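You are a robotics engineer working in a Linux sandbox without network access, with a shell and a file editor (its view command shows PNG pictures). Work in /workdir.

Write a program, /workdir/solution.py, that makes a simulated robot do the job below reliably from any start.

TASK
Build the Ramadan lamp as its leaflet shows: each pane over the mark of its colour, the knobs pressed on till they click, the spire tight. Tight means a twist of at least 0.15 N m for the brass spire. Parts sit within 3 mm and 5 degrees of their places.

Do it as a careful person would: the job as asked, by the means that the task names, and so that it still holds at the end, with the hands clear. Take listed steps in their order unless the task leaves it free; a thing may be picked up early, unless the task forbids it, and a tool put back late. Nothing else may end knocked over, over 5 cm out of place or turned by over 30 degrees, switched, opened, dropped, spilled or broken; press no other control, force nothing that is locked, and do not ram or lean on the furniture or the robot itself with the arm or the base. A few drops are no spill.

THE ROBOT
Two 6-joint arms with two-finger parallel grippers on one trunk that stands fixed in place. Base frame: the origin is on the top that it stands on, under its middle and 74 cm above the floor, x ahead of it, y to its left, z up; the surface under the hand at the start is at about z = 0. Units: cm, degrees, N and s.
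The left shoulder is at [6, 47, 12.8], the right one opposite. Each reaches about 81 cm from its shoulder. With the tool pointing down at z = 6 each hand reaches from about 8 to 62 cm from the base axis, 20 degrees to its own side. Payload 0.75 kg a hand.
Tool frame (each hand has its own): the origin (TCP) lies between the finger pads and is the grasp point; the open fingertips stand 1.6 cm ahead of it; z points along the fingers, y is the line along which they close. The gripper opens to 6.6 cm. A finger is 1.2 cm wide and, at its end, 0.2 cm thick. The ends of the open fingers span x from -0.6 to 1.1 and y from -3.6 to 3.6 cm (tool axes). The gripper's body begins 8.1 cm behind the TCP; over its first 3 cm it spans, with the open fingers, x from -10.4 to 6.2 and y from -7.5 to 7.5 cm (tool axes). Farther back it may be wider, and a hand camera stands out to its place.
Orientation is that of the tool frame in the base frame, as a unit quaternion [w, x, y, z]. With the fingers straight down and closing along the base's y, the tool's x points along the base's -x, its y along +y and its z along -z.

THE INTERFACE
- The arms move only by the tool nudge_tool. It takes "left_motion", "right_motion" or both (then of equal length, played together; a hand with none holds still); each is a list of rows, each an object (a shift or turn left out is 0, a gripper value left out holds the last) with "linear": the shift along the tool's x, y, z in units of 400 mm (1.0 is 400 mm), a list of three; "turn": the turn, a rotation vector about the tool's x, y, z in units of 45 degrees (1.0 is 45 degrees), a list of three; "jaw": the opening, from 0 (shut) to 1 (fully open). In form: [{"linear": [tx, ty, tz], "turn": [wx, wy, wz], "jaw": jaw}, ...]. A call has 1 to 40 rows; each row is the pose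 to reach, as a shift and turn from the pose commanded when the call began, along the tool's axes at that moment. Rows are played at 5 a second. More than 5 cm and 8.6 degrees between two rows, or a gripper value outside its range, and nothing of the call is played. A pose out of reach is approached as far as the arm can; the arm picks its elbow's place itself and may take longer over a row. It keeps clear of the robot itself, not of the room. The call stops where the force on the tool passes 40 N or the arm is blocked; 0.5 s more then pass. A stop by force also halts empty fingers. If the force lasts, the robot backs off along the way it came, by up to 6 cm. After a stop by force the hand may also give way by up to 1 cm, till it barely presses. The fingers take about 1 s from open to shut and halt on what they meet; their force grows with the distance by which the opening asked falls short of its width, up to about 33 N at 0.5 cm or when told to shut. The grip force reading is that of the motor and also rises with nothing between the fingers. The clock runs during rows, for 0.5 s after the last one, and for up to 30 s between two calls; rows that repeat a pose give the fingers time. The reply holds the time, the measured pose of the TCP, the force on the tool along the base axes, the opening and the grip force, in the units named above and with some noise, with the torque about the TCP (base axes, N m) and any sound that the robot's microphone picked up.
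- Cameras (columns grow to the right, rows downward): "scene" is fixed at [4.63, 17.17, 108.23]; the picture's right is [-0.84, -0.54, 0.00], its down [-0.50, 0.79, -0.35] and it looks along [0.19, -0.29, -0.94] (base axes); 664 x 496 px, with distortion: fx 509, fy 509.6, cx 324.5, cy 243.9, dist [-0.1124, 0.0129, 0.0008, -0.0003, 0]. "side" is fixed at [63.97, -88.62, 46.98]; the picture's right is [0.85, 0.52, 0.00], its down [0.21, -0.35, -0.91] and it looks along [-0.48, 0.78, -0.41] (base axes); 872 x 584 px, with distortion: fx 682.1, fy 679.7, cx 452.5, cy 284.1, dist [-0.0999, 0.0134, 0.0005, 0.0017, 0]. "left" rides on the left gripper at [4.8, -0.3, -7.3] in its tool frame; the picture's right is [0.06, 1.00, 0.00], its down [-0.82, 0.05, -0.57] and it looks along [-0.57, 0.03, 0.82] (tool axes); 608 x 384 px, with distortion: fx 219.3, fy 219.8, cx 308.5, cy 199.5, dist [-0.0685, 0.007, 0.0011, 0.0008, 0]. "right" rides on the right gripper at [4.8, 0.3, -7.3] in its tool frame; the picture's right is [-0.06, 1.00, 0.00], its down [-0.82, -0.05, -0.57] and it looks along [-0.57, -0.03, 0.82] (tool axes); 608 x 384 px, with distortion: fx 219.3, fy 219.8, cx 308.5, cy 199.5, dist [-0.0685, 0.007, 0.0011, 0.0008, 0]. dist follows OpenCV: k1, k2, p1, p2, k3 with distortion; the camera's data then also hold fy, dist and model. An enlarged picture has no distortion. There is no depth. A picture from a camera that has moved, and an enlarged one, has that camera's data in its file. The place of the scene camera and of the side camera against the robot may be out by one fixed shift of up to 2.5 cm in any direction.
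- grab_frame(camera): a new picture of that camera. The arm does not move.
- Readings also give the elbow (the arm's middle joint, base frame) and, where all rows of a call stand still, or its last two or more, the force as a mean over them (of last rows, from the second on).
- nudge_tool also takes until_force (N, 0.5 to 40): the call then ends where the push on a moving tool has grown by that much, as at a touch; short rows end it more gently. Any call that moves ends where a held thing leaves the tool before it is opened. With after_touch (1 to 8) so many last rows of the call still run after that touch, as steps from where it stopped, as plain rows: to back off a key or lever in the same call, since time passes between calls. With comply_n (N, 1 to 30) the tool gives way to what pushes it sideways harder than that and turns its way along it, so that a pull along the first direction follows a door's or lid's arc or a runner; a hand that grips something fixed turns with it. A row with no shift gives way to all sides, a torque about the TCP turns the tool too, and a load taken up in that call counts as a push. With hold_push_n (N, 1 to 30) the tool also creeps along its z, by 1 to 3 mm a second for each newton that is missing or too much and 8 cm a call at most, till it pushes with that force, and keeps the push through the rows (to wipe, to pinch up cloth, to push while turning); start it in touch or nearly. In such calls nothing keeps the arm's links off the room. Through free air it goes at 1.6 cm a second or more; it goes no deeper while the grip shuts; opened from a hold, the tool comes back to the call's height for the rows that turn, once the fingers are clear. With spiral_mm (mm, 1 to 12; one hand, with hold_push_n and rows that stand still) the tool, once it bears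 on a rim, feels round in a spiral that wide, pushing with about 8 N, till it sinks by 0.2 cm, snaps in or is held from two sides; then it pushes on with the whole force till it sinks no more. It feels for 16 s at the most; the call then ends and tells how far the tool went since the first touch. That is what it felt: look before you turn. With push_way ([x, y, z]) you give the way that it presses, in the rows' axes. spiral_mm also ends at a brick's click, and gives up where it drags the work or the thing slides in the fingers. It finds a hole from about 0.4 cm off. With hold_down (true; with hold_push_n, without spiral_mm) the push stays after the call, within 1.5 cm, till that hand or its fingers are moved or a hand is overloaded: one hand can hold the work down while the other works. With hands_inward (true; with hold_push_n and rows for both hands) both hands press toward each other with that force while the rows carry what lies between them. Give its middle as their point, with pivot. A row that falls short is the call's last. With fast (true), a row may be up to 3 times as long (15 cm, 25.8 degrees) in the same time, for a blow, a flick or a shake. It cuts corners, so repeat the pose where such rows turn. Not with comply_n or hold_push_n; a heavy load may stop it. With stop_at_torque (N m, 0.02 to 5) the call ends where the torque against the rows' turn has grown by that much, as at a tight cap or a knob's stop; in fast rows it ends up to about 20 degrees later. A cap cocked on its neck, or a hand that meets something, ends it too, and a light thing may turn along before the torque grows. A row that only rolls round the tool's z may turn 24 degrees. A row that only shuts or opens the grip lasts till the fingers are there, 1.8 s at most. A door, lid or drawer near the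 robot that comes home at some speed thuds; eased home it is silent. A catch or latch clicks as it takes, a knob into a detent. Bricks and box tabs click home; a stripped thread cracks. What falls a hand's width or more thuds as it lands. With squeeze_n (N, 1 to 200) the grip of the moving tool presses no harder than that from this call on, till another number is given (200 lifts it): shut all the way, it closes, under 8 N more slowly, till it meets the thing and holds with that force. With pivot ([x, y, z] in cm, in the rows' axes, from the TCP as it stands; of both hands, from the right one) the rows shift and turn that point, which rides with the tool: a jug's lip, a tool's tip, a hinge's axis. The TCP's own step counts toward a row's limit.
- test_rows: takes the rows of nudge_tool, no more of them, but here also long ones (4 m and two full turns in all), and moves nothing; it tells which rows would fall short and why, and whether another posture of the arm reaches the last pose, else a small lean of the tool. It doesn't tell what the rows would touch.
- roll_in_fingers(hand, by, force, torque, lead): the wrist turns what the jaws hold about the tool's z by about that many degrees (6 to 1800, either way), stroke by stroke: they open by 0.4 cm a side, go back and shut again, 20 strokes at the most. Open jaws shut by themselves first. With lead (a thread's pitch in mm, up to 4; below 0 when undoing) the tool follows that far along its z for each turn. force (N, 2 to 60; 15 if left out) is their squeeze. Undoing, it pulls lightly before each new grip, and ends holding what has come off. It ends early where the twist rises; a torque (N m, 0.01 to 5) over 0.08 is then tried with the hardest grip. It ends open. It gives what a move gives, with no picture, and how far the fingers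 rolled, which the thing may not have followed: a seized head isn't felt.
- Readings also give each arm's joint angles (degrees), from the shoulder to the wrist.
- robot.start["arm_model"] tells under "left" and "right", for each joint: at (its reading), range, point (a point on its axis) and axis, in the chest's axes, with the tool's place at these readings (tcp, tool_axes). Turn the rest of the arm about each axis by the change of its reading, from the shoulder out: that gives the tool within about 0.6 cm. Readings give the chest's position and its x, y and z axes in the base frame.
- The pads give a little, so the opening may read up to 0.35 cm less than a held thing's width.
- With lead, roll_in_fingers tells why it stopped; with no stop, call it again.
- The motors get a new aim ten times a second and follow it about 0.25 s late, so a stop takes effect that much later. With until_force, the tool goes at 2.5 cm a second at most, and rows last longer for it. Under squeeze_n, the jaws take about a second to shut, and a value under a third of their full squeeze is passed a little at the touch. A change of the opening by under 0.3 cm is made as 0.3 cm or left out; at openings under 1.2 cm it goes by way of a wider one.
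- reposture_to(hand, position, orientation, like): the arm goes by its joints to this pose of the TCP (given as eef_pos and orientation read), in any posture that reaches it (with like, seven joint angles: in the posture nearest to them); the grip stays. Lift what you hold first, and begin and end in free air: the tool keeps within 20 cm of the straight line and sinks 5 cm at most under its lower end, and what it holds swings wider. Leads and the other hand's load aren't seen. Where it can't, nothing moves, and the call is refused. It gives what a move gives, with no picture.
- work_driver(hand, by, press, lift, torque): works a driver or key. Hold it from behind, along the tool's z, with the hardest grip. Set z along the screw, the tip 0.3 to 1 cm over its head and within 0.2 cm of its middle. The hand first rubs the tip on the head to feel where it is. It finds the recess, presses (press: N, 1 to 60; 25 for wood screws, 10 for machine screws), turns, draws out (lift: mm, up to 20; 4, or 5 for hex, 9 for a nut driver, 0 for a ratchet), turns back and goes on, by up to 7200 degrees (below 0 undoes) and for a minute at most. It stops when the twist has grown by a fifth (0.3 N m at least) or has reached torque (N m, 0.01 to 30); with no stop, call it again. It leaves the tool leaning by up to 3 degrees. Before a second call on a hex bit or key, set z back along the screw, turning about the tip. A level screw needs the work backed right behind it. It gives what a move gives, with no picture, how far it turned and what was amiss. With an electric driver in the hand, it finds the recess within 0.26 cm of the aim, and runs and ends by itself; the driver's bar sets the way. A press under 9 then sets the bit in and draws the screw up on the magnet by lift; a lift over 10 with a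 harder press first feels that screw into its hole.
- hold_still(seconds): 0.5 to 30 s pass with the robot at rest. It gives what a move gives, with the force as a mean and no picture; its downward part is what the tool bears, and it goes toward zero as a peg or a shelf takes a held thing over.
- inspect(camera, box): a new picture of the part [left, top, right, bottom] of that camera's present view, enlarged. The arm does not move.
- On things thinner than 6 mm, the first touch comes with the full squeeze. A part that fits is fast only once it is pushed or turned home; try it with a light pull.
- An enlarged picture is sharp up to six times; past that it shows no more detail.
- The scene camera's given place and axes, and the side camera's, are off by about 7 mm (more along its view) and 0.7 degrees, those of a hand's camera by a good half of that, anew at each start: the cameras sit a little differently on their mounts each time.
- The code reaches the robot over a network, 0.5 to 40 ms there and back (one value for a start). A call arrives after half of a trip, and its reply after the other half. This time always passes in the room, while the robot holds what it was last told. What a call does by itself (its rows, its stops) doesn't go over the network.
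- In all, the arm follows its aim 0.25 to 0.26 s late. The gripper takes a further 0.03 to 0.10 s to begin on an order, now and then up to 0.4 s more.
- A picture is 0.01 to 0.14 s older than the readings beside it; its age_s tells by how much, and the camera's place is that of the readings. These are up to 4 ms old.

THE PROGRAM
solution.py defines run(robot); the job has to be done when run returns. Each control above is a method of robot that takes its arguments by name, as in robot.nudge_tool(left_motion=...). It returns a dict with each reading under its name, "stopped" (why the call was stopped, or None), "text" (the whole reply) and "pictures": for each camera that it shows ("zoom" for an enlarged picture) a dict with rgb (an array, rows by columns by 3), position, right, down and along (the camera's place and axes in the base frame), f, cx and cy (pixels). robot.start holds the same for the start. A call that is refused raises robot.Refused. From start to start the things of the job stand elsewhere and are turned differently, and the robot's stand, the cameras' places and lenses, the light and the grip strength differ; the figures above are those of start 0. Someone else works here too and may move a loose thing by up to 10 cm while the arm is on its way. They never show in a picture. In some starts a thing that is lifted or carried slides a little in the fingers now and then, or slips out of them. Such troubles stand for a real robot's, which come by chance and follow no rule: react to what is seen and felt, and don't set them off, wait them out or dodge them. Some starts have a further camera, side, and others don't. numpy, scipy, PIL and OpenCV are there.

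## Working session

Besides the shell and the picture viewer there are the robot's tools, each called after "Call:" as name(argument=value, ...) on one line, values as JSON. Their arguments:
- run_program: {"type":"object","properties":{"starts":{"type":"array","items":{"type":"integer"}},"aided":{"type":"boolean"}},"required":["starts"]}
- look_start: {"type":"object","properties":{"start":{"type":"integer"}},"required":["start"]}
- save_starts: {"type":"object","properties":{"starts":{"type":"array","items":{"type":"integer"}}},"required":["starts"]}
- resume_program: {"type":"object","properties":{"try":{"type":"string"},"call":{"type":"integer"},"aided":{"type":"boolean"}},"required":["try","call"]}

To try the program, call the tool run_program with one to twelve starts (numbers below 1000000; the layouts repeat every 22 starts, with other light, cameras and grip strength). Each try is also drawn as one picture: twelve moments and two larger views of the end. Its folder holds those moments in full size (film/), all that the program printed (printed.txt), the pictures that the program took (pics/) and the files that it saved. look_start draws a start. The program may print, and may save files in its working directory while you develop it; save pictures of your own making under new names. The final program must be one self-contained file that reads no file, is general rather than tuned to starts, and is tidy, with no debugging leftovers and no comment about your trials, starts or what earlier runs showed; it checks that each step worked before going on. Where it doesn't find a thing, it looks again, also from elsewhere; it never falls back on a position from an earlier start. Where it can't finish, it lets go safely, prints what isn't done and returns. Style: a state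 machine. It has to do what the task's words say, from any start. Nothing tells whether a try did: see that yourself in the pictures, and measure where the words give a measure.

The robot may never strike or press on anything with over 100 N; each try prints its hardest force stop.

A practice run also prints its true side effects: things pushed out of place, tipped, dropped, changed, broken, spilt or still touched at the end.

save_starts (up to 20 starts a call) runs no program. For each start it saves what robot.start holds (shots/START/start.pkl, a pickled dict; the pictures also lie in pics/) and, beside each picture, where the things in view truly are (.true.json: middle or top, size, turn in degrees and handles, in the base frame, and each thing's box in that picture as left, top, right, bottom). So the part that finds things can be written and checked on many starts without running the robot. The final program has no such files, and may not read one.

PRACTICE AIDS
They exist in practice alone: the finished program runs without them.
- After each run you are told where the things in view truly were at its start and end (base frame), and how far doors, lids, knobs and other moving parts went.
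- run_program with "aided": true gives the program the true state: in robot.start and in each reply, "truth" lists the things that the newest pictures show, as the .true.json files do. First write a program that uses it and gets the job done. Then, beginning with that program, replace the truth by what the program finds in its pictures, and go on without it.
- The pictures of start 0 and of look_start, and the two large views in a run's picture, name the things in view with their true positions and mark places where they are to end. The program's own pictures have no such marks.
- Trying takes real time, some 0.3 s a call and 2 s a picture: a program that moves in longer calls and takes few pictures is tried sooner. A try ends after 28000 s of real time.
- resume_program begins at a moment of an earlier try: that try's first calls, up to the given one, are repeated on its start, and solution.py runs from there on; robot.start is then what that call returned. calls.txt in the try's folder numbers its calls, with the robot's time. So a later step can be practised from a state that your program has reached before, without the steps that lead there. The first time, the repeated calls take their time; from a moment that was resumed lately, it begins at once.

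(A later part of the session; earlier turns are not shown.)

```bash
cd /workdir && cat src/b_arm.py
```

```text
from c_shapes import *

# -------------------------------------------------------------------------------------------- arms

ELBOW, FOREARM, HAND = (5.955, 0.0, 30.0), 30.0, 20.0
LOWEST = np.array([-170, -98, 32, -165, 14, -168])  # keeps off the stops and the singular postures
HIGHEST = np.array([170, 66, 172, 165, 121, 168])
STOPS = np.array([[-174, -103, 12, -174, -104, -174], [174, 69, 177, 174, 125, 174]])
PLAY = np.array([0.1, 0.55, 0.4, 0.1, 0.18, 0.1])  # how far friction lets each joint trail its aim
STIFFNESS = np.array([60, 250, 250, 70, 130, 10])  # N m to the radian
JAW = 6.6


def links(q):
    """Poses of the elbow, the wrist and the tool against the shoulder."""
    q = np.moveaxis(np.asarray(q, float), -1, 0)
    elbow = turn(Z, q[0]) @ turn(Y, q[1]) @ shift(*ELBOW) @ turn(Y, q[2])
    wrist = elbow @ shift(z=FOREARM) @ turn(Z, q[3]) @ turn(Y, q[4])
    return elbow, wrist, wrist @ turn(Z, q[5]) @ shift(z=HAND)


def joints_for(tool):
    """Joint angles for tool poses against the shoulder; NaN where they are out of reach."""
    wrist = tool[..., :3, 3] - HAND * tool[..., :3, 2]
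    upper, offset = np.hypot(ELBOW[0], ELBOW[2]), np.arctan2(ELBOW[0], ELBOW[2])
    with np.errstate(invalid="ignore"):
        bend = np.arccos((norm(wrist) ** 2 - upper ** 2 - FOREARM ** 2) / (2 * upper * FOREARM))
    q1 = heading(wrist)
    q2 = np.degrees(np.arctan2(norm(wrist[..., :2]), wrist[..., 2]) - offset
                    - np.arctan2(FOREARM * np.sin(bend), upper + FOREARM * np.cos(bend)))
    q3 = np.degrees(bend + offset)
    rest = turn(Y, -q2 - q3) @ turn(Z, -q1) @ tool
    q6 = np.degrees(np.arctan2(rest[..., 2, 1], -rest[..., 2, 0]))
    return np.stack([q1, q2, q3, heading(rest[..., :3, 2]), lean(rest), q6], -1)


def displaced(q, change):
    """The joint angles at which the tool stands a small change of pose, in the shoulder's axes, from where it does at q."""
    return q + np.nan_to_num(wrap(joints_for(change @ links(q)[2]) - q))


def allowed(q):
    """Whether joint angles lie within their limits, with the wrist well out from the turret's axis."""
    outward = FOREARM * (np.sin(np.radians(q[..., 1] + 11)) + np.sin(np.radians(q[..., 1] + q[..., 2])))
    return np.all((q >= LOWEST) & (q <= HIGHEST), -1) & (outward > 7)


def passable(q, route):
    """For each posture on a route from q, whether the arm gets that far with no jump and no joint at its stop."""
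    jumps = abs(np.diff(np.vstack([q, route]), axis=0))
    return np.logical_and.accumulate(np.all((jumps < 45) & (route > STOPS[0]) & (route < STOPS[1]), 1))


def weight_on_joints(q):
    """The pattern of gravity's torque on each joint."""
    elbow, wrist, tool = links(q)
    pull = np.cross(tool[..., :3, 2], -UP)
    fore = np.sin(np.radians(q[..., 1] + q[..., 2]))
    pitch = np.sum(pull * elbow[..., :3, 1], -1)
    return np.stack([0 * fore, np.sin(np.radians(q[..., 1] + 11)) + 0.6 * fore + 0.2 * pitch,
                     fore + 0.4 * pitch, np.sum(pull * elbow[..., :3, 2], -1),
                     np.sum(pull * wrist[..., :3, 1], -1),
                     np.sum(np.cross(tool[..., :3, 0], -UP) * tool[..., :3, 2], -1)], -1)


def balanced(q):
    """Whether the arm leans so far back that its weight no longer takes up the shoulder's play."""
    return weight_on_joints(q)[..., 1] < 0.22


def camera_pose(picture):
    axes = np.transpose([picture["right"], picture["down"], picture["along"]])
    pose = shift(*picture["position"])
    pose[:3, :3] = Rotation.from_matrix(axes).as_matrix()
    return pose


class Dropped(Setback):
    """The held part has left the fingers."""


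class Arm:
    """One arm: where it truly is, and how to get it to a pose in spite of sag and friction."""

    def __init__(self, robot, side):
        self.robot, self.side = robot, side
        model = robot.start["arm_model"][side]
        self.shoulder = shift(*np.add(model["point"][1], np.round(robot.start["chest position"], 1)))
        self.signs = np.ones(6)
        self.signs[[0, 3, 5]] = np.sign(model["axis"][0][2])
        self.errors = np.zeros((4, 6))  # of the pose readings, joint zeros, joint sag and camera mount
        self.clicked = self.stirred = False
        self.read(robot.start)
        self.aim, self.way, self.lead = self.q.copy(), np.zeros(6), 0.0
        self.lens = {key: robot.start["pictures"][side][key] for key in ("f", "cx", "cy")}
        self.lens["size"] = robot.start["pictures"][side]["rgb"].shape[1::-1]
        self.mount = inv(self.as_read(self.q)) @ camera_pose(robot.start["pictures"][side])
        self.sore = []  # postures in which steps have failed lately
        self.held = None  # the part in the fingers
        self.grip = None  # its pose in the tool's axes

    def read(self, reply):
        """Takes in a reply; the rounded joint angles are refined by the tool's pose, and q becomes those of the motors."""
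        def value(name):
            return np.array(reply[f"{self.side}_{name}"], float)
        pose = shift(*value("eef_pos"))
        pose[:3, :3] = Rotation.from_quat(np.roll(value("orientation"), -1)).as_matrix()
        rough = np.delete(value("joint angles"), 2) * self.signs
        spread = np.repeat([0.008, 0.04], 3)
        fine = rough + least_squares(
            lambda d: np.hstack([d / 0.03, six_of(inv(pose) @ self.shoulder @ links(rough + d)[2]) / spread]), 6, 1)
        self.q = displaced(fine, motion(self.errors[0]))
        self.width, self.force, self.torque = float(value("gripper_width")), value("wrist_force"), value("wrist_torque")
        self.reply = reply
        for sound in re.findall("snap|click|pop", "".join(re.findall("heard:.*", reply.get("text", "")))):
            self.clicked = sound != "pop"

    def as_read(self, q):
        return self.shoulder @ inv(motion(self.errors[0])) @ links(q)[2]

    def correct(self, errors):
        """Takes on a new estimate of the errors; the arm stays where it is."""
        change = motion(errors[0]) @ inv(motion(self.errors[0]))
        self.q, self.aim, self.errors = displaced(self.q, change), displaced(self.aim, change), errors

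    def links(self, q, errors=None):
        """True poses of the elbow, the wrist and the tool at these joint readings."""
        _, zeros, sag, _ = np.moveaxis(self.errors if errors is None else errors, -2, 0)
        return [self.shoulder @ link for link in links(q + zeros + sag * weight_on_joints(q))]

    @property
    def tool(self):
        return self.links(self.q)[2]

    @property
    def bodies(self):
        """The hand as (shape, pose)."""
        tool = self.tool
        return [(PALM, tool)] + [(shape, tool @ pose) for shape, pose in fingers(self.width)]

    @property
    def eye(self):
        """True pose of the camera in the tool's axes."""
        return self.mount @ motion(self.errors[3])

    def solve(self, tool):
        """Joint readings at which the tool truly has these poses."""
        _, zeros, sag, _ = self.errors
        q = joints_for(inv(self.shoulder) @ tool) - zeros
        return q - sag * weight_on_joints(q - sag * weight_on_joints(q))

    def play(self, aims, opening=None):
        """Sends joint aims as rows of tool poses."""
        for first in range(0, len(aims), 40):
            batch = np.array(aims[first:first + 40])
            steps = six_of(inv(self.as_read(self.aim)) @ self.as_read(batch))
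            rows = [{"linear": (s[:3] / 40).tolist(), "turn": (s[3:] / 45).tolist()} for s in steps]
            if opening is not None:
                rows[0]["jaw"] = float(np.clip(opening / JAW, 0, 1))
            self.read(self.robot.nudge_tool(**{f"{self.side}_motion": rows}))
            self.aim, self.stirred = batch[-1], True
            if self.reply["stopped"] or "out of reach" in self.reply["text"]:
                self.aim, self.way = self.q.copy(), np.zeros(6)
                cause = self.reply["stopped"] or "out of reach"
                raise (Dropped if "left the tool" in cause else Setback)(f"the {self.side} arm was stopped: {cause}")

    def follow(self, route, stride=3.5):
        """Goes through joint readings; the aim leads each joint by its friction."""
        route = np.vstack([self.q, route])
        centre = self.aim - self.q - PLAY * self.way
        aims = [self.aim]
        for here, there in zip(route, route[1:]):
            self.way = np.where(abs(there - here) > 0.06, np.sign(there - here), self.way)
            aims += list(np.linspace(aims[-1], there + centre + PLAY * self.way, 21)[1:])
        poses = self.as_read(np.array(aims))
        steps = six_of(inv(poses[:-1]) @ poses[1:])
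        effort = np.cumsum([0, *np.maximum(norm(steps[:, :3]) / stride, norm(steps[:, 3:]) / 7) + 1e-9])
        count = int(effort[-1]) + 1
        marks = np.linspace(0, effort[-1], count + 1)[1:]
        if count > 2:
            marks = np.sort([*marks, 0.3 * marks[0], marks[-1] - 0.3 * marks[0]])
        self.play(np.transpose([np.interp(marks, effort, a) for a in np.transpose(aims)]))

    def step_to(self, tool, stride=2.0):
        """Goes straight to a true pose, once."""
        start = self.tool
        count = int(norm(tool[:3, 3] - start[:3, 3]) / 2) + 1
        route = self.solve(between(start, tool, np.linspace(0, 1, count + 1)[1:]))
        if not passable(self.q, route).all():
            raise Setback(f"the {self.side} arm cannot reach on a straight way")
        self.follow(route, stride)

    def miss(self, tool, point=(0, 0, 0)):
        """By how much a point of the tool is off the place that it has at that pose."""
        return carry(self.tool, point) - carry(tool, point)

    def settle(self, tool, within=0.1, point=(0, 0, 0), tries=6):
        for _ in range(tries):
            if norm(self.miss(tool, point)) < within:
                break
            self.step_to(tool)

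    def feed(self, tool, way=UP, point=PAD, step=0.15, push=0.4, steer=True, beyond=0.0):
        """Goes to a pose from the side way, in short steps, and up to beyond past it. With steer it keeps a point
        on its line, else it leaves that to a guide. It ends where it meets something and trails its aim by about
        push; gives the distance left."""
        self.lead = 0.0
        for _ in range(150):
            miss = self.miss(tool, point)
            left, aside = miss @ way, miss - (miss @ way) * way
            if left < 0.04 - beyond or self.lead > np.interp(self.force @ way, [0, 6, 6 + 22 * push], [push + 0.9, push, 0.1]):
                break
            ahead = min(step, left + beyond + 0.02) * (0.35 if steer and norm(aside) > 0.13 else 1)
            goal = shift(*0.4 * aside + (left - ahead) * way) @ tool if steer else shift(*-ahead * way) @ self.tool
            self.step_to(goal, 1.0)
            self.lead += self.miss(goal, point) @ way
        return left

    def adjust(self, change):
        """Changes the joints' aims as such, wherever the joints are."""
        count = int(abs(change) @ (1, 1, 1, 0.6, 0.6, 0.5) / 4) + 1
        self.play(self.aim + np.outer(np.linspace(0, 1, count + 1)[1:], change))

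    def ease(self, way=UP):
        """Takes back the push that feed has built up."""
        if self.lead > 0.1:
            self.adjust(np.nan_to_num(self.solve(shift(*self.lead * way) @ self.tool) - self.solve(self.tool)))
        self.lead = 0.0

    def softness(self, point):
        """How far the joints' aims have to change for each newton that a point of the tool is to exert along x, y and z."""
        places = carry(self.links(self.q + np.vstack([np.zeros(6), 0.01 * np.eye(6)]))[2], point)
        return np.degrees((places[1:] - places[0]).T / 100 / np.radians(0.01) / STIFFNESS)

    def bear_down(self, point, force):
        """Adds to the push that a point of the tool exerts straight down."""
        self.adjust(-force * self.softness(point)[Z])

    def sway(self, point, force):
        """Lets a push circle about its direction, with up to that force sideways, to free what binds."""
        sideways = turn(Z, 40 * np.arange(18))[:, :3, 0] * force * np.sin(np.linspace(0.3, np.pi, 18))[:, None]
        self.play(self.aim + sideways @ self.softness(point))

    def slacken(self):
        """Takes back the lead that the aim has for friction, so that the arm stays where it is."""
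        self.adjust(-PLAY * self.way)
        self.way = np.zeros(6)

    def set_jaw(self, opening):
        if abs(opening - self.width) > 0.1:
            self.play([self.aim] * 2, opening)

    def rest(self):
        """Lets the arm come to rest after a move."""
        if self.stirred:
            self.read(self.robot.hold_still(seconds=0.5))
            self.stirred = False
```

```bash
cd /workdir && cat src/a_geometry.py src/c_shapes.py src/e_room.py
```

```text
"""Builds the Ramadan lamp: candle, panes, collar, knobs, dome, two beads and the spire.

Both arms are first calibrated on pictures of the lamp's frame and the table is surveyed. Then a
state machine takes one part after the other: it finds the part, plans a grip that suits both the
place where it lies and its seat (by way of the table if there is none), measures it in the fingers
against the lamp, feeds it in and checks the result. Lengths are in cm, angles in degrees and poses
are 4 x 4 matrices.
"""
import itertools
import re
from dataclasses import dataclass, replace
from functools import lru_cache

import cv2
import numpy as np
from scipy.spatial.transform import Rotation

cv2.setNumThreads(1)

# ---------------------------------------------------------------------------------------- geometry

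X, Y, Z = 0, 1, 2
UP = np.array([0.0, 0.0, 1.0])
COS30 = np.cos(np.pi / 6)
inv = np.linalg.inv


def norm(v):
    return np.linalg.norm(v, axis=-1)


def unit(v):
    return v / (norm(v)[..., None] + 1e-12)


def wrap(angle, period=360):
    return (angle + period / 2) % period - period / 2


def turn(axis, angle):
    """Rotations about a coordinate axis; angle may be an array."""
    a = np.radians(np.asarray(angle, float))
    i, j = (axis + 1) % 3, (axis + 2) % 3
    pose = np.zeros(a.shape + (4, 4))
    pose[..., axis, axis] = pose[..., 3, 3] = 1
    pose[..., i, i] = pose[..., j, j] = np.cos(a)
    pose[..., j, i] = np.sin(a)
    pose[..., i, j] = -np.sin(a)
    return pose


def shift(x=0.0, y=0.0, z=0.0):
    xyz = np.stack(np.broadcast_arrays(x, y, z), -1)
    pose = np.tile(np.eye(4), xyz.shape[:-1] + (1, 1))
    pose[..., :3, 3] = xyz
    return pose


def motion(six):
    """Poses from shifts and rotation vectors."""
    six = np.asarray(six, float)
    pose = shift(*np.moveaxis(six[..., :3], -1, 0))
    matrices = Rotation.from_rotvec(six[..., 3:].reshape(-1, 3), degrees=True).as_matrix()
    pose[..., :3, :3] = matrices.reshape(six.shape[:-1] + (3, 3))
    return pose


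def six_of(pose):
    """The inverse of motion."""
    vectors = Rotation.from_matrix(pose[..., :3, :3].reshape(-1, 3, 3)).as_rotvec(degrees=True)
    return np.concatenate([pose[..., :3, 3], vectors.reshape(pose.shape[:-2] + (3,))], -1)


def carry(pose, points):
    """Points, given in the axes of one or many poses, in the axes that those are given in."""
    points = np.asarray(points, float)
    if points.ndim == 1:
        return pose[..., :3, :3] @ points + pose[..., :3, 3]
    return points @ np.swapaxes(pose[..., :3, :3], -1, -2) + pose[..., None, :3, 3]


def between(first, last, shares):
    """Poses on the straight way from one pose to another."""
    return first @ motion(np.multiply.outer(shares, six_of(inv(first) @ last)))


def heading(v):
    return np.degrees(np.arctan2(v[..., 1], v[..., 0]))


def lean(pose):
    """Angle between a pose's z axis and the vertical."""
    return np.degrees(np.arccos(np.clip(pose[..., 2, 2], -1, 1)))


def grid(*axes):
    """All combinations of the given values, one array for each axis."""
    return [a.ravel() for a in np.meshgrid(*axes, indexing="ij")]


def least_squares(residuals, size, rounds=6):
    """Gauss-Newton from zero; residuals takes and gives one row for each trial."""
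    x = np.zeros(size)
    trials = np.vstack([np.zeros(size), 1e-3 * np.eye(size)])
    for _ in range(rounds):
        r = residuals(x + trials)
        x = x - np.linalg.lstsq((r[1:] - r[0]).T / 1e-3, r[0], rcond=None)[0]
    return x


def note(*words, **more):
    for listener in LISTENERS:
        listener(*words, **more)


LISTENERS = []


class Setback(Exception):
    """A step has not worked."""
from a_geometry import *

# ------------------------------------------------------------------------------------------ shapes


class Shape:
    """A body made of flat faces."""

    def __init__(self, *lofts):
        """Each loft is a stack of rings of corners, bottom first and counterclockwise."""
        corners, faces = [], []
        for rings in lofts:
            rings = np.asarray(rings, float)
            index = len(corners) + np.arange(rings[..., 0].size).reshape(rings.shape[:2])
            ahead = np.roll(index, -1, 1)
            faces += list(np.stack([index[:-1], ahead[:-1], ahead[1:], index[1:]], -1).reshape(-1, 4))
            if not np.allclose(rings[0], rings[-1]):
                faces += [index[0, ::-1], index[-1]]
            corners += list(rings.reshape(-1, 3))
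        self.corners = np.array(corners)
        self.middle = (self.corners.min(0) + self.corners.max(0)) / 2
        self.radius = norm(self.corners - self.middle).max()
        self.normals = unit(np.array([np.cross(self.corners[f], self.corners[np.roll(f, -1)]).sum(0) for f in faces]))
        sides = {}
        for number, face in enumerate(faces):
            for pair in zip(face, np.roll(face, -1)):
                sides.setdefault(tuple(sorted(pair)), []).append(number)
        self.edges = np.array(list(sides))
        self.beside = self.normals[[(s[0], s[-1]) for s in sides.values()]]  # of the faces at each edge
        self.creased = np.sum(self.beside[:, 0] * self.beside[:, 1], -1) < 0.9
        self.triangles = np.array([(f[0], a, b) for f in faces for a, b in zip(f[1:], f[2:])])

    @lru_cache(None)
    def skin(self, spacing):
        """Points all over the surface."""
        def thin(points):
            return points[np.unique(np.round(points / spacing) @ (1, 1e3, 1e6), return_index=True)[1]]

        patches = [self.corners]
        for a, b, c in self.corners[self.triangles]:
            u, v = grid(*[np.linspace(0, 1, int(2 * side / spacing) + 2) for side in (max(norm(b - a), norm(c - a)), norm(c - b))])
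            patches.append(thin(a + np.outer(u, b - a) + np.outer(u * v, c - b)))
        return thin(np.vstack(patches))

    def hides(self, pose, points):
        """Which points lie behind the shape; pose and points are in a camera's axes."""
        middle, hidden = carry(pose, self.middle), np.zeros(len(points), bool)
        near = (norm(np.cross(unit(points), middle)) < self.radius) & (norm(points) > norm(middle) - self.radius)
        if near.any():
            triangles = carry(pose, self.corners)[self.triangles]
            triangles = triangles[np.linalg.det(triangles) < -1e-6]
            weights = inv(triangles.transpose(0, 2, 1)).astype(np.float32) @ points[near].T.astype(np.float32)
            hidden[near] = np.any((weights.min(1) >= 0) & (weights.sum(1) > 1 + 0.04 / norm(points[near])), 0)
        return hidden


def lathe(profile, sides=24, pose=np.eye(4)):
    angles = np.arange(sides) * 2 * np.pi / sides
    return carry(pose, [np.stack([r * np.cos(angles), r * np.sin(angles), np.full(sides, z)], 1) for r, z in profile])


def hexagon(profile):
    """A six-sided loft from distances to the flats; a corner lies on the x axis."""
    return lathe([(flat / COS30, z) for flat, z in profile], 6)


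def slabs(*levels):
    """A four-sided loft from (x0, x1, y0, y1, z)."""
    return np.array([[(x0, y0, z), (x1, y0, z), (x1, y1, z), (x0, y1, z)] for x0, x1, y0, y1, z in levels], float)


def box(x0, x1, y0, y1, z0, z1):
    return slabs((x0, x1, y0, y1, z0), (x0, x1, y0, y1, z1))


DECK, POST_TOP, PIN_TOP, PIN_CIRCLE, PANE_PLANE, WOOD_TOP = 3.6, 12.7, 14.6, 6.466, 5.6, 1.2


def frame_shape():
    lofts = [hexagon([(7.4, 0), (7.4, 0.6), (4.465, 2.2)]), hexagon([(6.7, 2.6), (6.7, DECK)]),
             lathe([(2, DECK), (2, 4.86), (1.55, 4.86), (1.55, DECK), (2, DECK)])]
    for corner in turn(Z, np.arange(0, 360, 60)):
        lofts.append(lathe([(0.25, POST_TOP), (0.25, PIN_TOP - 0.115), (0.135, PIN_TOP)], 12, corner @ shift(PIN_CIRCLE)))
        lofts.append(carry(corner @ turn(Z, 30), box(5.8, 6.05, -2.3, 2.3, DECK, 4.2)))
        for wall, rim in (((5.8, 6.1), (5.95, 6.1)), ((5.1, 5.4), (5.1, 5.25))):
            for side in (1, -1):
                rings = [[(inner, -2.3, z), (inner, -inner / 3 ** 0.5, z), (outer, -outer / 3 ** 0.5, z), (outer, -2.3, z)]
                         for (inner, outer), z in ((wall, DECK), (wall, POST_TOP - 0.42), (rim, POST_TOP))]
                lofts.append(carry(corner @ turn(Z, 30 * side), np.multiply(rings, (1, side, 1))[:, ::side]))
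    return Shape(*lofts)


def bored(profile, bore, chamfer, depth):
    """A turned part with a chamfered hole in its underside."""
    inside = [(bore, depth), (bore, chamfer - bore), (chamfer, 0)]
    return Shape(lathe(inside[2:] + profile + inside))


FRAME = frame_shape()
LAMP_BODY = Shape(hexagon([(7.4, 0), (7.4, 16.5)]))
CANDLE = Shape(lathe([(1.3, 0), (1.5, 0.2), (1.5, 6.8), (1.3, 7), (0.2, 7), (0.4, 7.55), (0.1, 8.6)]))
PANE = Shape(box(-2.7, 2.7, -0.15, 0.15, 0, 9))
COLLAR = Shape(hexagon([(4.4, 0), (6.9, 0), (6.9, 1), (4.4, 1), (4.4, 0)]))
KNOB = bored([(0.65, 0), (0.65, 1.42), (0.1, 2.4), (0.01, 2.4)], 0.28, 0.37, 1.0)
DOME = Shape(hexagon([(4.1, 0), (4.3, 0.7)]), hexagon([(4.8, 0.7), (4.5, 2.4), (3.5, 3.8), (1.1, 5.6)]),
             lathe([(1.1, 5.6), (1.1, 7.2)]), lathe([(0.3, 7.2), (0.3, 11.6), (0.2, 11.7)], 12))
BLUE_BEAD = bored([(1, 0), (1.5, 0.6), (1.5, 1.6), (1, 2.2), (0.45, 2.2)], 0.33, 0.45, 2.08)
WHITE_BEAD = bored([(0.73, 0), (1.1, 0.46), (1.1, 1.14), (0.73, 1.6), (0.45, 1.6)], 0.33, 0.45, 1.48)
SPIRE = bored([(0.9, 0), (1.25, 0.24), (1.25, 1.24), (0.49, 1.83), (0.1, 4.02), (0.01, 4.02)], 0.3, 0.42, 1.0)
BOARD = Shape(box(-13, 13, -2.5, 2.5, 0, WOOD_TOP),
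              *[lathe([(0.2, WOOD_TOP), (0.2, 2)], 8, shift(x)) for x in np.arange(-10.5, 11, 4.2)])
RACK = Shape(box(-3.6, 3.6, -12.1, 12.1, 0, WOOD_TOP),
             *[box(-3.4, 3.4, y - 0.25, y + 0.25, WOOD_TOP, 2.7) for y in np.add(*grid(np.arange(-10.5, 11, 4.2), (-0.8, 0.8)))])
LEAFLET = Shape(slabs((0, 17, -21.3, 21.3, 0), (0, 17, -21.3, 21.3, 0.6), (15, 17, -21.3, 21.3, 38)))

PAD = np.array([0.33, 0.0, 1.55])  # the middle of the fingertips in the tool's axes
FINGER = slabs((-1.9, 1.9, 0.8, 2.75, -7.4), (-2.7, 3.0, 0.65, 2.85, -5.0), (-2.15, 2.2, 0.45, 2.5, -3.3),
               (-0.15, 0.83, 0, 0.2, PAD[2]))
FINGERS = {1: Shape(FINGER), -1: Shape((FINGER * (1, -1, 1))[:, ::-1])}
PALM = Shape(box(-2, 2, -7.5, 7.5, -10, -7.4), box(-3, 3, -7.5, 7.5, -10, -9), box(-3.8, 3, -3, 3, -20, -9),
             box(-10.6, -3.8, -2.3, 2.3, -13.5, -8.6), box(2, 6.3, -0.8, 0.8, -9.4, -7.2))


def fingers(width):
    """The two fingers as (shape, pose in the tool's axes)."""
    return [(shape, shift(y=side * width / 2)) for side, shape in FINGERS.items()]
from d_vision import *

# ------------------------------------------------------------------------------- keeping clear

CELL, CORNER, CELLS = 0.2, np.array([-16.0, -76.0]), (440, 760)  # the map's rows run along x
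MARGINS = (0.0, 0.2, 0.4, 0.8, 1.4, 2.2)
ROOM = 1.3  # kept round a travelling arm
ARMS_APART = 9.0
PALM_POINTS = PALM.skin(1.8)
FOREARM_POINTS = Shape(box(-2.5, 2.5, -2.5, 2.5, 8, FOREARM + 2)).skin(4.0)


def disc(radius):
    return cv2.getStructuringElement(cv2.MORPH_ELLIPSE, (2 * round(radius / CELL) + 1,) * 2)


def cells(points):
    index = np.clip(np.round((np.nan_to_num(points[..., :2]) - CORNER) / CELL).astype(int), 0, np.subtract(CELLS, 1))
    return index[..., 0], index[..., 1]


def map_points():
    """x and y of every cell of the map."""
    return np.moveaxis(np.indices(CELLS, np.float32), 0, -1) * CELL + CORNER.astype(np.float32)


def footprint(shape, pose, margin):
    """A mask of the map's cells under a shape and within a margin of it."""
    outline = cv2.convexHull(np.transpose(cells(carry(pose, shape.corners)))[:, ::-1].astype(np.int32))
    return cv2.dilate(cv2.fillConvexPoly(np.zeros(CELLS, np.uint8), outline, 1), disc(margin)) > 0


@lru_cache
def finger_points(width):
    return np.vstack([carry(pose, shape.skin(0.6)) for shape, pose in fingers(width)])


class Obstacles:
    """A height map of all that stands on the table."""

    def __init__(self, heights, bodies=()):
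        heights = heights.copy()
        for shape, pose in bodies:
            points = carry(pose, shape.skin(0.14))
            np.maximum.at(heights, cells(points), points[:, 2].astype(np.float32))
        heights[heights <= 0] = -9
        self.layers = np.stack([cv2.dilate(heights, disc(margin)) for margin in MARGINS[1:]], -1)

    def gap(self, points):
        """The least distance from each set of points to an obstacle, up to the widest margin."""
        above = np.maximum(points[..., 2:].astype(np.float32) - self.layers[cells(points)], 0)
        return np.minimum(np.hypot(above.min(-2, initial=99), MARGINS[:-1]).min(-1), MARGINS[-1])


def coarse_points(arm, q):
    """Few points that lie within 3 cm of every part of the hand and the forearm."""
    elbow, _, tool = arm.links(q)
    hand = [(0, 0, z) for z in range(0, -21, -4)] + [(0, y, z) for y in (-5, 5) for z in (-4, -9)] + [(-8, 0, -10), (4, 0, -9)]
    return np.concatenate([carry(tool, hand), carry(elbow, [(0, 0, z) for z in range(0, 30, 5)])], -2)


def gaps(arm, q, obstacles, width):
    """At each of these joint readings, the room round the fingers and round the rest of the arm."""
    tips, body = [np.zeros(0)], [np.zeros(0)]
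    for first in range(0, len(q), 200):
        elbow, _, tool = arm.links(q[first:first + 200])
        palm = carry(inv(elbow) @ tool, PALM_POINTS)
        folded = np.any((norm(palm[..., :2]) < 4.2) & (palm[..., 2] < FOREARM - 7.5), -1)
        points = np.concatenate([carry(tool, PALM_POINTS), carry(elbow, FOREARM_POINTS)], -2)
        body.append(np.minimum(obstacles.gap(points), points[..., 2].min(-1)) * ~folded)
        tips.append(obstacles.gap(carry(tool, finger_points(round(width, 1)))))
    return np.concatenate(tips), np.concatenate(body)


def off_turret(arm, tool):
    """How far the hand keeps from the arm's own turret, beyond what the robot insists on."""
    points = carry(inv(arm.shoulder) @ tool, PALM_POINTS)
    return np.hypot(norm(points[..., :2]), np.maximum(points[..., 2], 0)).min(-1) - 11


def is_clear(arm, q, obstacles, load):
    """At each of these joint readings, whether the arm and its load have room to travel over the table."""
    q = np.atleast_2d(q)
    clear = allowed(q)
    q = q[clear]
    tool = arm.links(q)[2]
    good = (np.minimum(*gaps(arm, q, obstacles, arm.width)) >= ROOM) & (carry(tool, PAD)[:, 2] >= 3.5)
    good &= off_turret(arm, tool) > 0
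    if load is not None:
        points = carry(tool, load)
        good &= (obstacles.gap(points) >= ROOM) & (points[..., 2].min(-1) >= 3)
    clear[clear] = good
    return clear


def apart(arm, q, points):
    """At each of these joint readings, how far the arm's coarse points keep from other points."""
    return norm(coarse_points(arm, q)[..., None, :] - points.reshape(-1, 3)).min((-1, -2), initial=99)


def find_route(starts, goals, clear):
    """Corners of a way in joint space on which clear holds. starts and goals hold the two ends, each followed by
    places above it; failing a way over those, two trees grow toward each other."""
    def free(a, b):
        return clear(np.linspace(a, b, int(abs(b - a).max() / 1.5) + 3)[1:-1]).all()

    start, goal, chance = starts[0], goals[0], np.random.default_rng()
    if free(start, goal):
        return [goal]
    trees = [[[ends[0]]] + [[ends[0], q] for q in ends[1:] if clear(q)[0] and free(ends[0], q)] for ends in (starts, goals)]
    for out, home in sorted(itertools.product(*trees), key=lambda pair: sum(norm(b[-1] - b[0]) for b in pair))[1:]:
        if free(out[-1], home[-1]):
            return (out + home[::-1])[1:]
    for attempt in range(600):
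        grown, waiting = trees[attempt % 2], trees[1 - attempt % 2]
        target = start + (goal - start) * chance.random() + chance.normal((0, -12, -8, 0, 0, 0), (20, 18, 18, 20, 20, 30))
        branch = min(grown, key=lambda b: norm(b[-1] - target))
        target = branch[-1] + (target - branch[-1]) * chance.choice([0.25, 1])
        if clear(target)[0] and free(branch[-1], target):
            grown.append(branch + [target])
            partner = min(waiting, key=lambda b: norm(b[-1] - target))
            if free(target, partner[-1]):
                return (grown[-1] + partner[::-1])[::1 if attempt % 2 == 0 else -1][1:]
    raise Setback("no free way for the arm")
```

```bash
cd /workdir && cat src/h_plan.py
```

```text
from g_survey import *

# -------------------------------------------------------------------------------- choosing grips

LOOK = 4.5  # how far from a grip the hand stops for a last look
HOP = 5.0  # the cost of putting a part down and gripping it anew


def away(tool):
    """The direction from which the open hand comes to a grip."""
    return unit(UP - tool[..., :3, 2])


def lift_needed(kind, pose, obstacles):
    """How far a part has to be lifted from a pose to have room to travel."""
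    lifts = np.arange(1, 22, 0.5)
    points = carry(shift(z=lifts) @ pose, kind.shape.skin(1.0))
    return lifts[np.argmax((obstacles.gap(points) >= ROOM) & (points[..., 2].min(-1) >= 3))] + 0.3


def soreness(arm, q):
    """A cost for postures that are like those in which steps have failed."""
    return 3 * np.sum(abs(q[:, None] - np.reshape(arm.sore, (-1, 6))).max(-1) < 20, 1)


def grip_costs(arm, kind, poses, lifts, obstacles, final=False):
    """The cost of each grip on a part at each of these poses, in each of the part's twin turns."""
    tools = poses[:, None, None] @ kind.twins @ np.array([grip.pose for grip in kind.grips])[:, None]
    costs = np.full(tools.shape[:3], np.inf)
    sound = (abs(tools[..., 2, 1]) < 0.12) & (tools[..., 2, 2] < 0.05) & (carry(tools, PAD)[..., 2] > 0)
    for number, grip in enumerate(kind.grips):
        which, twin = np.nonzero(sound[:, number] & (grip.final or not final))
        tool = tools[which, number, twin]
        stations = [tool, shift(*away(tool).T * LOOK) @ tool, shift(z=np.asarray(lifts)[which]) @ tool]
        q = arm.solve(np.array(stations))
        keep = np.flatnonzero(allowed(q).all(0) & np.all(np.ptp(q, axis=0) < 60, -1) & (off_turret(arm, tool) > -0.5))
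        tips, body = gaps(arm, q[0, keep], obstacles, grip.opening)
        tips, body, keep = (values[(tips >= 0.05) & (body >= 0.8)] for values in (tips, body, keep))
        free = np.minimum(*gaps(arm, q[1, keep], obstacles, grip.opening)) >= 0.5
        margin = np.minimum(q[:, keep] - LOWEST, HIGHEST - q[:, keep]).min((0, 2), initial=99)
        cost = (grip.cost + ((180 - lean(tool[keep])) / 50) ** 2 + 3 * np.maximum(0.3 - tips, 0) + 0.7 * (MARGINS[-1] - body)
                + np.maximum(1 - margin / 15, 0) ** 2 + abs(q[0, keep, 5]) / 500
                + 1.5 * np.maximum(0.7 - off_turret(arm, tool[keep]), 0) + soreness(arm, q[0, keep]))
        costs[which[keep[free]], number, twin[keep[free]]] = cost[free]
    return costs


def can_grip(bench, kind, pose, obstacles):
    """Whether either hand has a fair grip on a part at a pose."""
    lifts = [lift_needed(kind, pose, obstacles)]
    return any(grip_costs(arm, kind, pose[None], lifts, obstacles).min() < 4.5 for arm in bench.arms)


def free_spots(bench, thing, avoid):
    """Places on the table with the most room, at which a thing may be put down."""
    room, points = bench.room(thing, avoid=avoid), map_points()
    reach = np.min([norm(points - arm.shoulder[:2, 3]) for arm in bench.arms], 0)
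    merit = np.where((room > thing.kind.shape.radius + 1.2) & (reach < 52) & (points[..., 0] > 4), np.minimum(room, 10), -99)
    merit -= 0.12 * norm(points - (24, 0))
    spots = []
    while merit.max() > -50 and len(spots) < 14:
        spots.append(points[np.unravel_index(merit.argmax(), CELLS)])
        merit[norm(points - spots[-1]) < 9] = -99
    return spots


@dataclass
class Move:
    """One grip on a thing: it is taken at one of its twin poses and let go at another pose."""
    arm: Arm
    thing: Thing
    grip: Grip
    twin: np.ndarray
    goal: np.ndarray  # in the axes of the seat, if there is one
    seat: Seat
    place: np.ndarray = None  # the seat's pose as this arm's camera saw it last


class HemmedIn(Setback):
    """There is no room for the fingers round a part."""


def plan(bench, thing, seats=(), avoid=False, begun=None):
    """The first move on the cheapest way to one of the seats or, with none given, to a spot off the mask avoid.

    A move that is begun goes on in the grip that the fingers have now.
    """
    kind, obstacles = thing.kind, bench.obstacles(thing)
    if begun:
        kind = replace(kind, grips=[replace(begun.grip, pose=inv(begun.arm.grip)), *kind.grips])

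    def costs_at(poses, final=False):
        lifts = [lift_needed(kind, pose, obstacles) for pose in poses]
        return np.array([grip_costs(arm, kind, np.array(poses), lifts, obstacles, final) for arm in bench.arms]).swapaxes(0, 1)

    def links(here, there):
        return (here.min(-1)[:, None] + there.min(-1)).min((2, 3))

    goals, start = [bench.pose_of(seat) for seat in seats], costs_at([thing.pose])
    start += bench.whims(start.shape[:3] + (1,))
    if begun:
        start[:] = np.inf
        start[0, bench.arms.index(begun.arm), 0, 0] = 0
    if not np.isfinite(start).any():
        raise HemmedIn(f"there is no room to grip the {kind.name}")
    ends = costs_at(goals, True) if seats else start[:0]
    onward = np.zeros(len(seats))
    if links(start, ends).min(initial=np.inf) > HOP + 4:
        rests = [rest for rest in kind.rests if rest is kind.rests[0] or lean(rest.pose) < 1]
        stops = [shift(*spot) @ turn(Z, yaw) @ rest.pose for spot in free_spots(bench, thing, avoid)
                 for rest in rests for yaw in rest.few_yaws if kind.shape is not PANE]
        stops += [thing.rest] if begun and thing.rest is not None else []
        if stops:
            costs = costs_at(stops)
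            further = HOP + norm(np.array(stops)[:, :2, 3] - (24, 0)) / 25 + (links(costs, ends).min(1) if seats else 0)
            further = np.minimum(further, HOP + (links(costs, costs) + further).min(1))
            goals, ends, onward = goals + stops, np.concatenate([ends, costs]), np.concatenate([onward, further])
    ends += bench.whims(ends.shape)
    totals = start.min(-1) + ends.min(-1) + onward[:, None, None]
    if not np.isfinite(totals).any():
        raise Setback(f"there is no way to bring the {kind.name} to its place")
    goal, arm, grip = np.unravel_index(totals.argmin(), totals.shape)
    plan.cost = totals.min()
    first, last = kind.twins[start[0, arm, grip].argmin()], kind.twins[ends[goal, arm, grip].argmin()]
    goal, seat = (last, seats[goal]) if goal < len(seats) else (goals[goal] @ last, None)
    return Move(bench.arms[arm], thing, kind.grips[grip], first, goal, seat)


def plan_on_seat(bench, seat, choice):
    """The best of a choice of grips on a part that is on its seat."""
    thing, obstacles = seat.thing, bench.obstacles(seat.thing)
    costs = np.array([grip_costs(arm, replace(thing.kind, grips=choice), thing.pose[None], [seat.hover + 1.3], obstacles, True)[0]
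                      for arm in bench.arms])
    if not np.isfinite(costs).any():
        raise Setback(f"there is no room to get at the {thing.kind.name}")
    arm, grip, twin = np.unravel_index(np.argmin(costs + bench.whims(costs.shape)), costs.shape)
    twin = thing.kind.twins[twin]
    return Move(bench.arms[arm], thing, choice[grip], twin, twin, seat)


def plan_push(bench, thing):
    """How to push a part that is hemmed in toward where it can be gripped: (arm, the tool's first pose, its stroke)."""
    kind, room, lengths = thing.kind, bench.room(thing), np.arange(17)
    with_it, without_it = bench.obstacles(), bench.obstacles(thing)
    aside, height, yaw, slant, roll = grid([-0.4, 0, 0.4], [0.6, 0.85], fan(90, 30), [0, 12, 24, 40], np.arange(0, 360, 30))
    postures = shift(0, aside, height) @ turn(Z, yaw) @ turn(Y, 180 - slant) @ turn(Z, roll - yaw) @ shift(*-PAD)
    postures, merits = (values[(slant > 0) | (yaw == 0)] for values in (postures, (slant / 50) ** 2 + abs(aside) + 2 * height))
    corners, options = carry(thing.pose, kind.shape.corners), []
    footing = corners[corners[:, 2] < thing.support + 0.05].mean(0)
    for bearing in np.arange(0, 360, 15):
        strays = (lean(thing.pose) > 45) * (4 if bearing % 90 else bearing % 180 == 0)  # what lies rolls only across its axis
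        course = turn(Z, heading(thing.pose[:3, 2]) + bearing)
        way = course[:3, 0]
        spare = room[cells(thing.middle + np.outer(lengths, way))]
        free = lengths[np.logical_and.accumulate(spare > min(spare[0], kind.shape.radius) - 0.3)]
        needed = next((n for n in free[2:-2:3] if can_grip(bench, kind, shift(*n * way) @ thing.pose, without_it)), 0)
        behind = ((corners - footing) @ way).min() - 1.0
        for arm in bench.arms if needed else ():
            tools = shift(*footing[:2], thing.support) @ course @ shift(behind) @ postures
            costs = merits + needed / 5 + strays
            for ahead, above in [(0, 0), (0, 3)] + [(n, 0) for n in np.arange(1.5, needed + 3.5, 1.5)]:
                station = shift(*ahead * way + above * UP) @ tools
                q = arm.solve(station)
                good = allowed(q) & (off_turret(arm, station) > -0.5)
                tips, body = gaps(arm, q[good], without_it if ahead else with_it, 0)
                costs = costs[good] + np.maximum(0.4 - tips, 0) + 0.05 * (MARGINS[-1] - body) + soreness(arm, q[good]) / 5
                tools, costs = (values[(tips >= 0.05) & (body >= 0.8)] for values in (tools[good], costs))
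                if ahead > 2 and len(tools):
                    options.append((costs.min() + max(needed + 2 - ahead, 0), arm, tools[costs.argmin()], ahead * way))
    if not options:
        raise Setback(f"there is no way to get at the {kind.name}")
    return min(options, key=lambda option: option[0])[1:]


# -------------------------------------------------------------------------- a site for the frame

POST_GRIPS = [shift(6.32, 0, 11.2) @ turn(Z, side) @ turn(Y, 180) @ shift(-PAD[0]) for side in (90, -90)]


def trail(pose, bearing, length):
    """The poses of the frame as the post on its x axis is pulled along a straight line, for each cm."""
    steps = np.arange(length + 1)
    lag = 2 * np.degrees(np.arctan(np.tan(np.radians(bearing) / 2) * np.exp(-steps / PIN_CIRCLE)))
    return pose @ shift(PIN_CIRCLE) @ turn(Z, bearing) @ shift(steps) @ turn(Z, -lag) @ shift(-PIN_CIRCLE)


def by_panes(bench):
    """The two arms, first the one that fetches the panes."""
    panes = np.mean([thing.middle for thing in bench.loose if thing.kind.shape in (PANE, RACK)] or [UP], 0)
    return sorted(bench.arms, key=lambda arm: norm(arm.shoulder[:3, 3] - panes))


def site_faults(bench, poses):
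    """By how many cm the frame is too far from the two arms at these poses, or too near to the mast."""
    places = poses[..., :2, 3]
    near, far = (norm(places - arm.shoulder[:2, 3]) for arm in by_panes(bench))
    return (np.maximum(near - 44, 0) + 0.4 * np.maximum(far - 56, 0)
            + np.maximum(17.5 - norm(places), 0) + np.maximum(14 - places[..., 0], 0))


def pane_trouble(bench, pose):
    """The cost of the grip at the most awkward seat for a pane, with the frame at a pose."""
    places, obstacles = pose @ SIXFOLD @ shift(0, PANE_PLANE, DECK), Obstacles(bench.ground, [(FRAME, pose)])
    lifts = [lift_needed(red_pane, place, obstacles) for place in places]
    return min(grip_costs(by_panes(bench)[0], red_pane, places, lifts, obstacles, True).min((1, 2)).max(), 5)


def plan_pull(bench):
    """How best to draw the frame within reach: (arm, grip, its poses, the loose things in the way), or None."""
    lamp = bench.the(frame)
    faults = site_faults(bench, lamp.pose) + pane_trouble(bench, lamp.pose)
    if faults < 2:
        return None
    loose = [thing for thing in bench.loose if thing.kind in (candle, knob, spire, blue_bead, white_bead)]
    room = bench.room(*bench.lamp, *loose)
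    rim = hexagon([(7.4, 0)])[0]
    rim = np.vstack([rim, (rim + np.roll(rim, 1, 0)) / 2])
    obstacles, options = bench.obstacles(*bench.lamp), []
    for corner, bearing in itertools.product(SIXFOLD, fan(60, 10)):
        poses = trail(lamp.pose @ corner, bearing, 30)
        spare = room[cells(carry(poses, rim))].min(1)
        local = np.array([carry(inv(poses), thing.middle)[:, :2] for thing in loose]).reshape(-1, len(poses), 2)
        distance = (local @ SIXFOLD[:, :2, 1].T).max(-1) - 7.4 - np.reshape([min(t.kind.shape.radius, 2) for t in loose], (-1, 1))
        hit = np.logical_or.accumulate(distance < np.minimum(0.8, distance[:, :1] - 0.1), 1)
        cost = (site_faults(bench, poses) + 1.2 * hit.sum(0) + 0.4 * np.sum((distance < 3) & ~hit, 0)
                + 0.04 * np.arange(len(poses)) + abs(bearing) / 60 + 0.3 * np.maximum(2.5 - spare, 0))
        cost[np.logical_or.accumulate(spare < min(1.0, spare[0] - 0.2))] = np.inf
        for arm, grip in itertools.product(bench.arms, POST_GRIPS):
            q = arm.solve(np.array([poses @ grip, shift(z=7) @ poses @ grip]))
            good = allowed(q).all(0) & (abs(np.diff(q[0, :, 5], prepend=q[0, 0, 5])) < 40) & np.isfinite(cost)
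            good[good] = np.minimum(*gaps(arm, q[0, good], obstacles, 3)) > 0.7
            last = np.where(np.logical_and.accumulate(good), cost, np.inf).argmin()
            if last > 1:
                options.append((cost[last], arm, grip, poses[:last + 1], [t for t, h in zip(loose, hit[:, last]) if h]))
    if not options:
        return None
    options = sorted(options, key=lambda option: option[0])[:16]
    _, arm, grip, poses, in_the_way = min(options, key=lambda option: option[0] + pane_trouble(bench, option[3][-1]))
    if site_faults(bench, poses[-1]) + pane_trouble(bench, poses[-1]) > faults - 0.7:
        return None
    for thing in loose:
        if thing not in in_the_way and norm((thing.middle - poses[-1, :3, 3])[:2]) < 18:
            afterward = Obstacles(bench.ground, bench.bodies(*bench.lamp, thing) + [(LAMP_BODY, poses[-1])])
            if not can_grip(bench, thing.kind, thing.pose, afterward):
                in_the_way.append(thing)
    return arm, grip, poses, in_the_way
```

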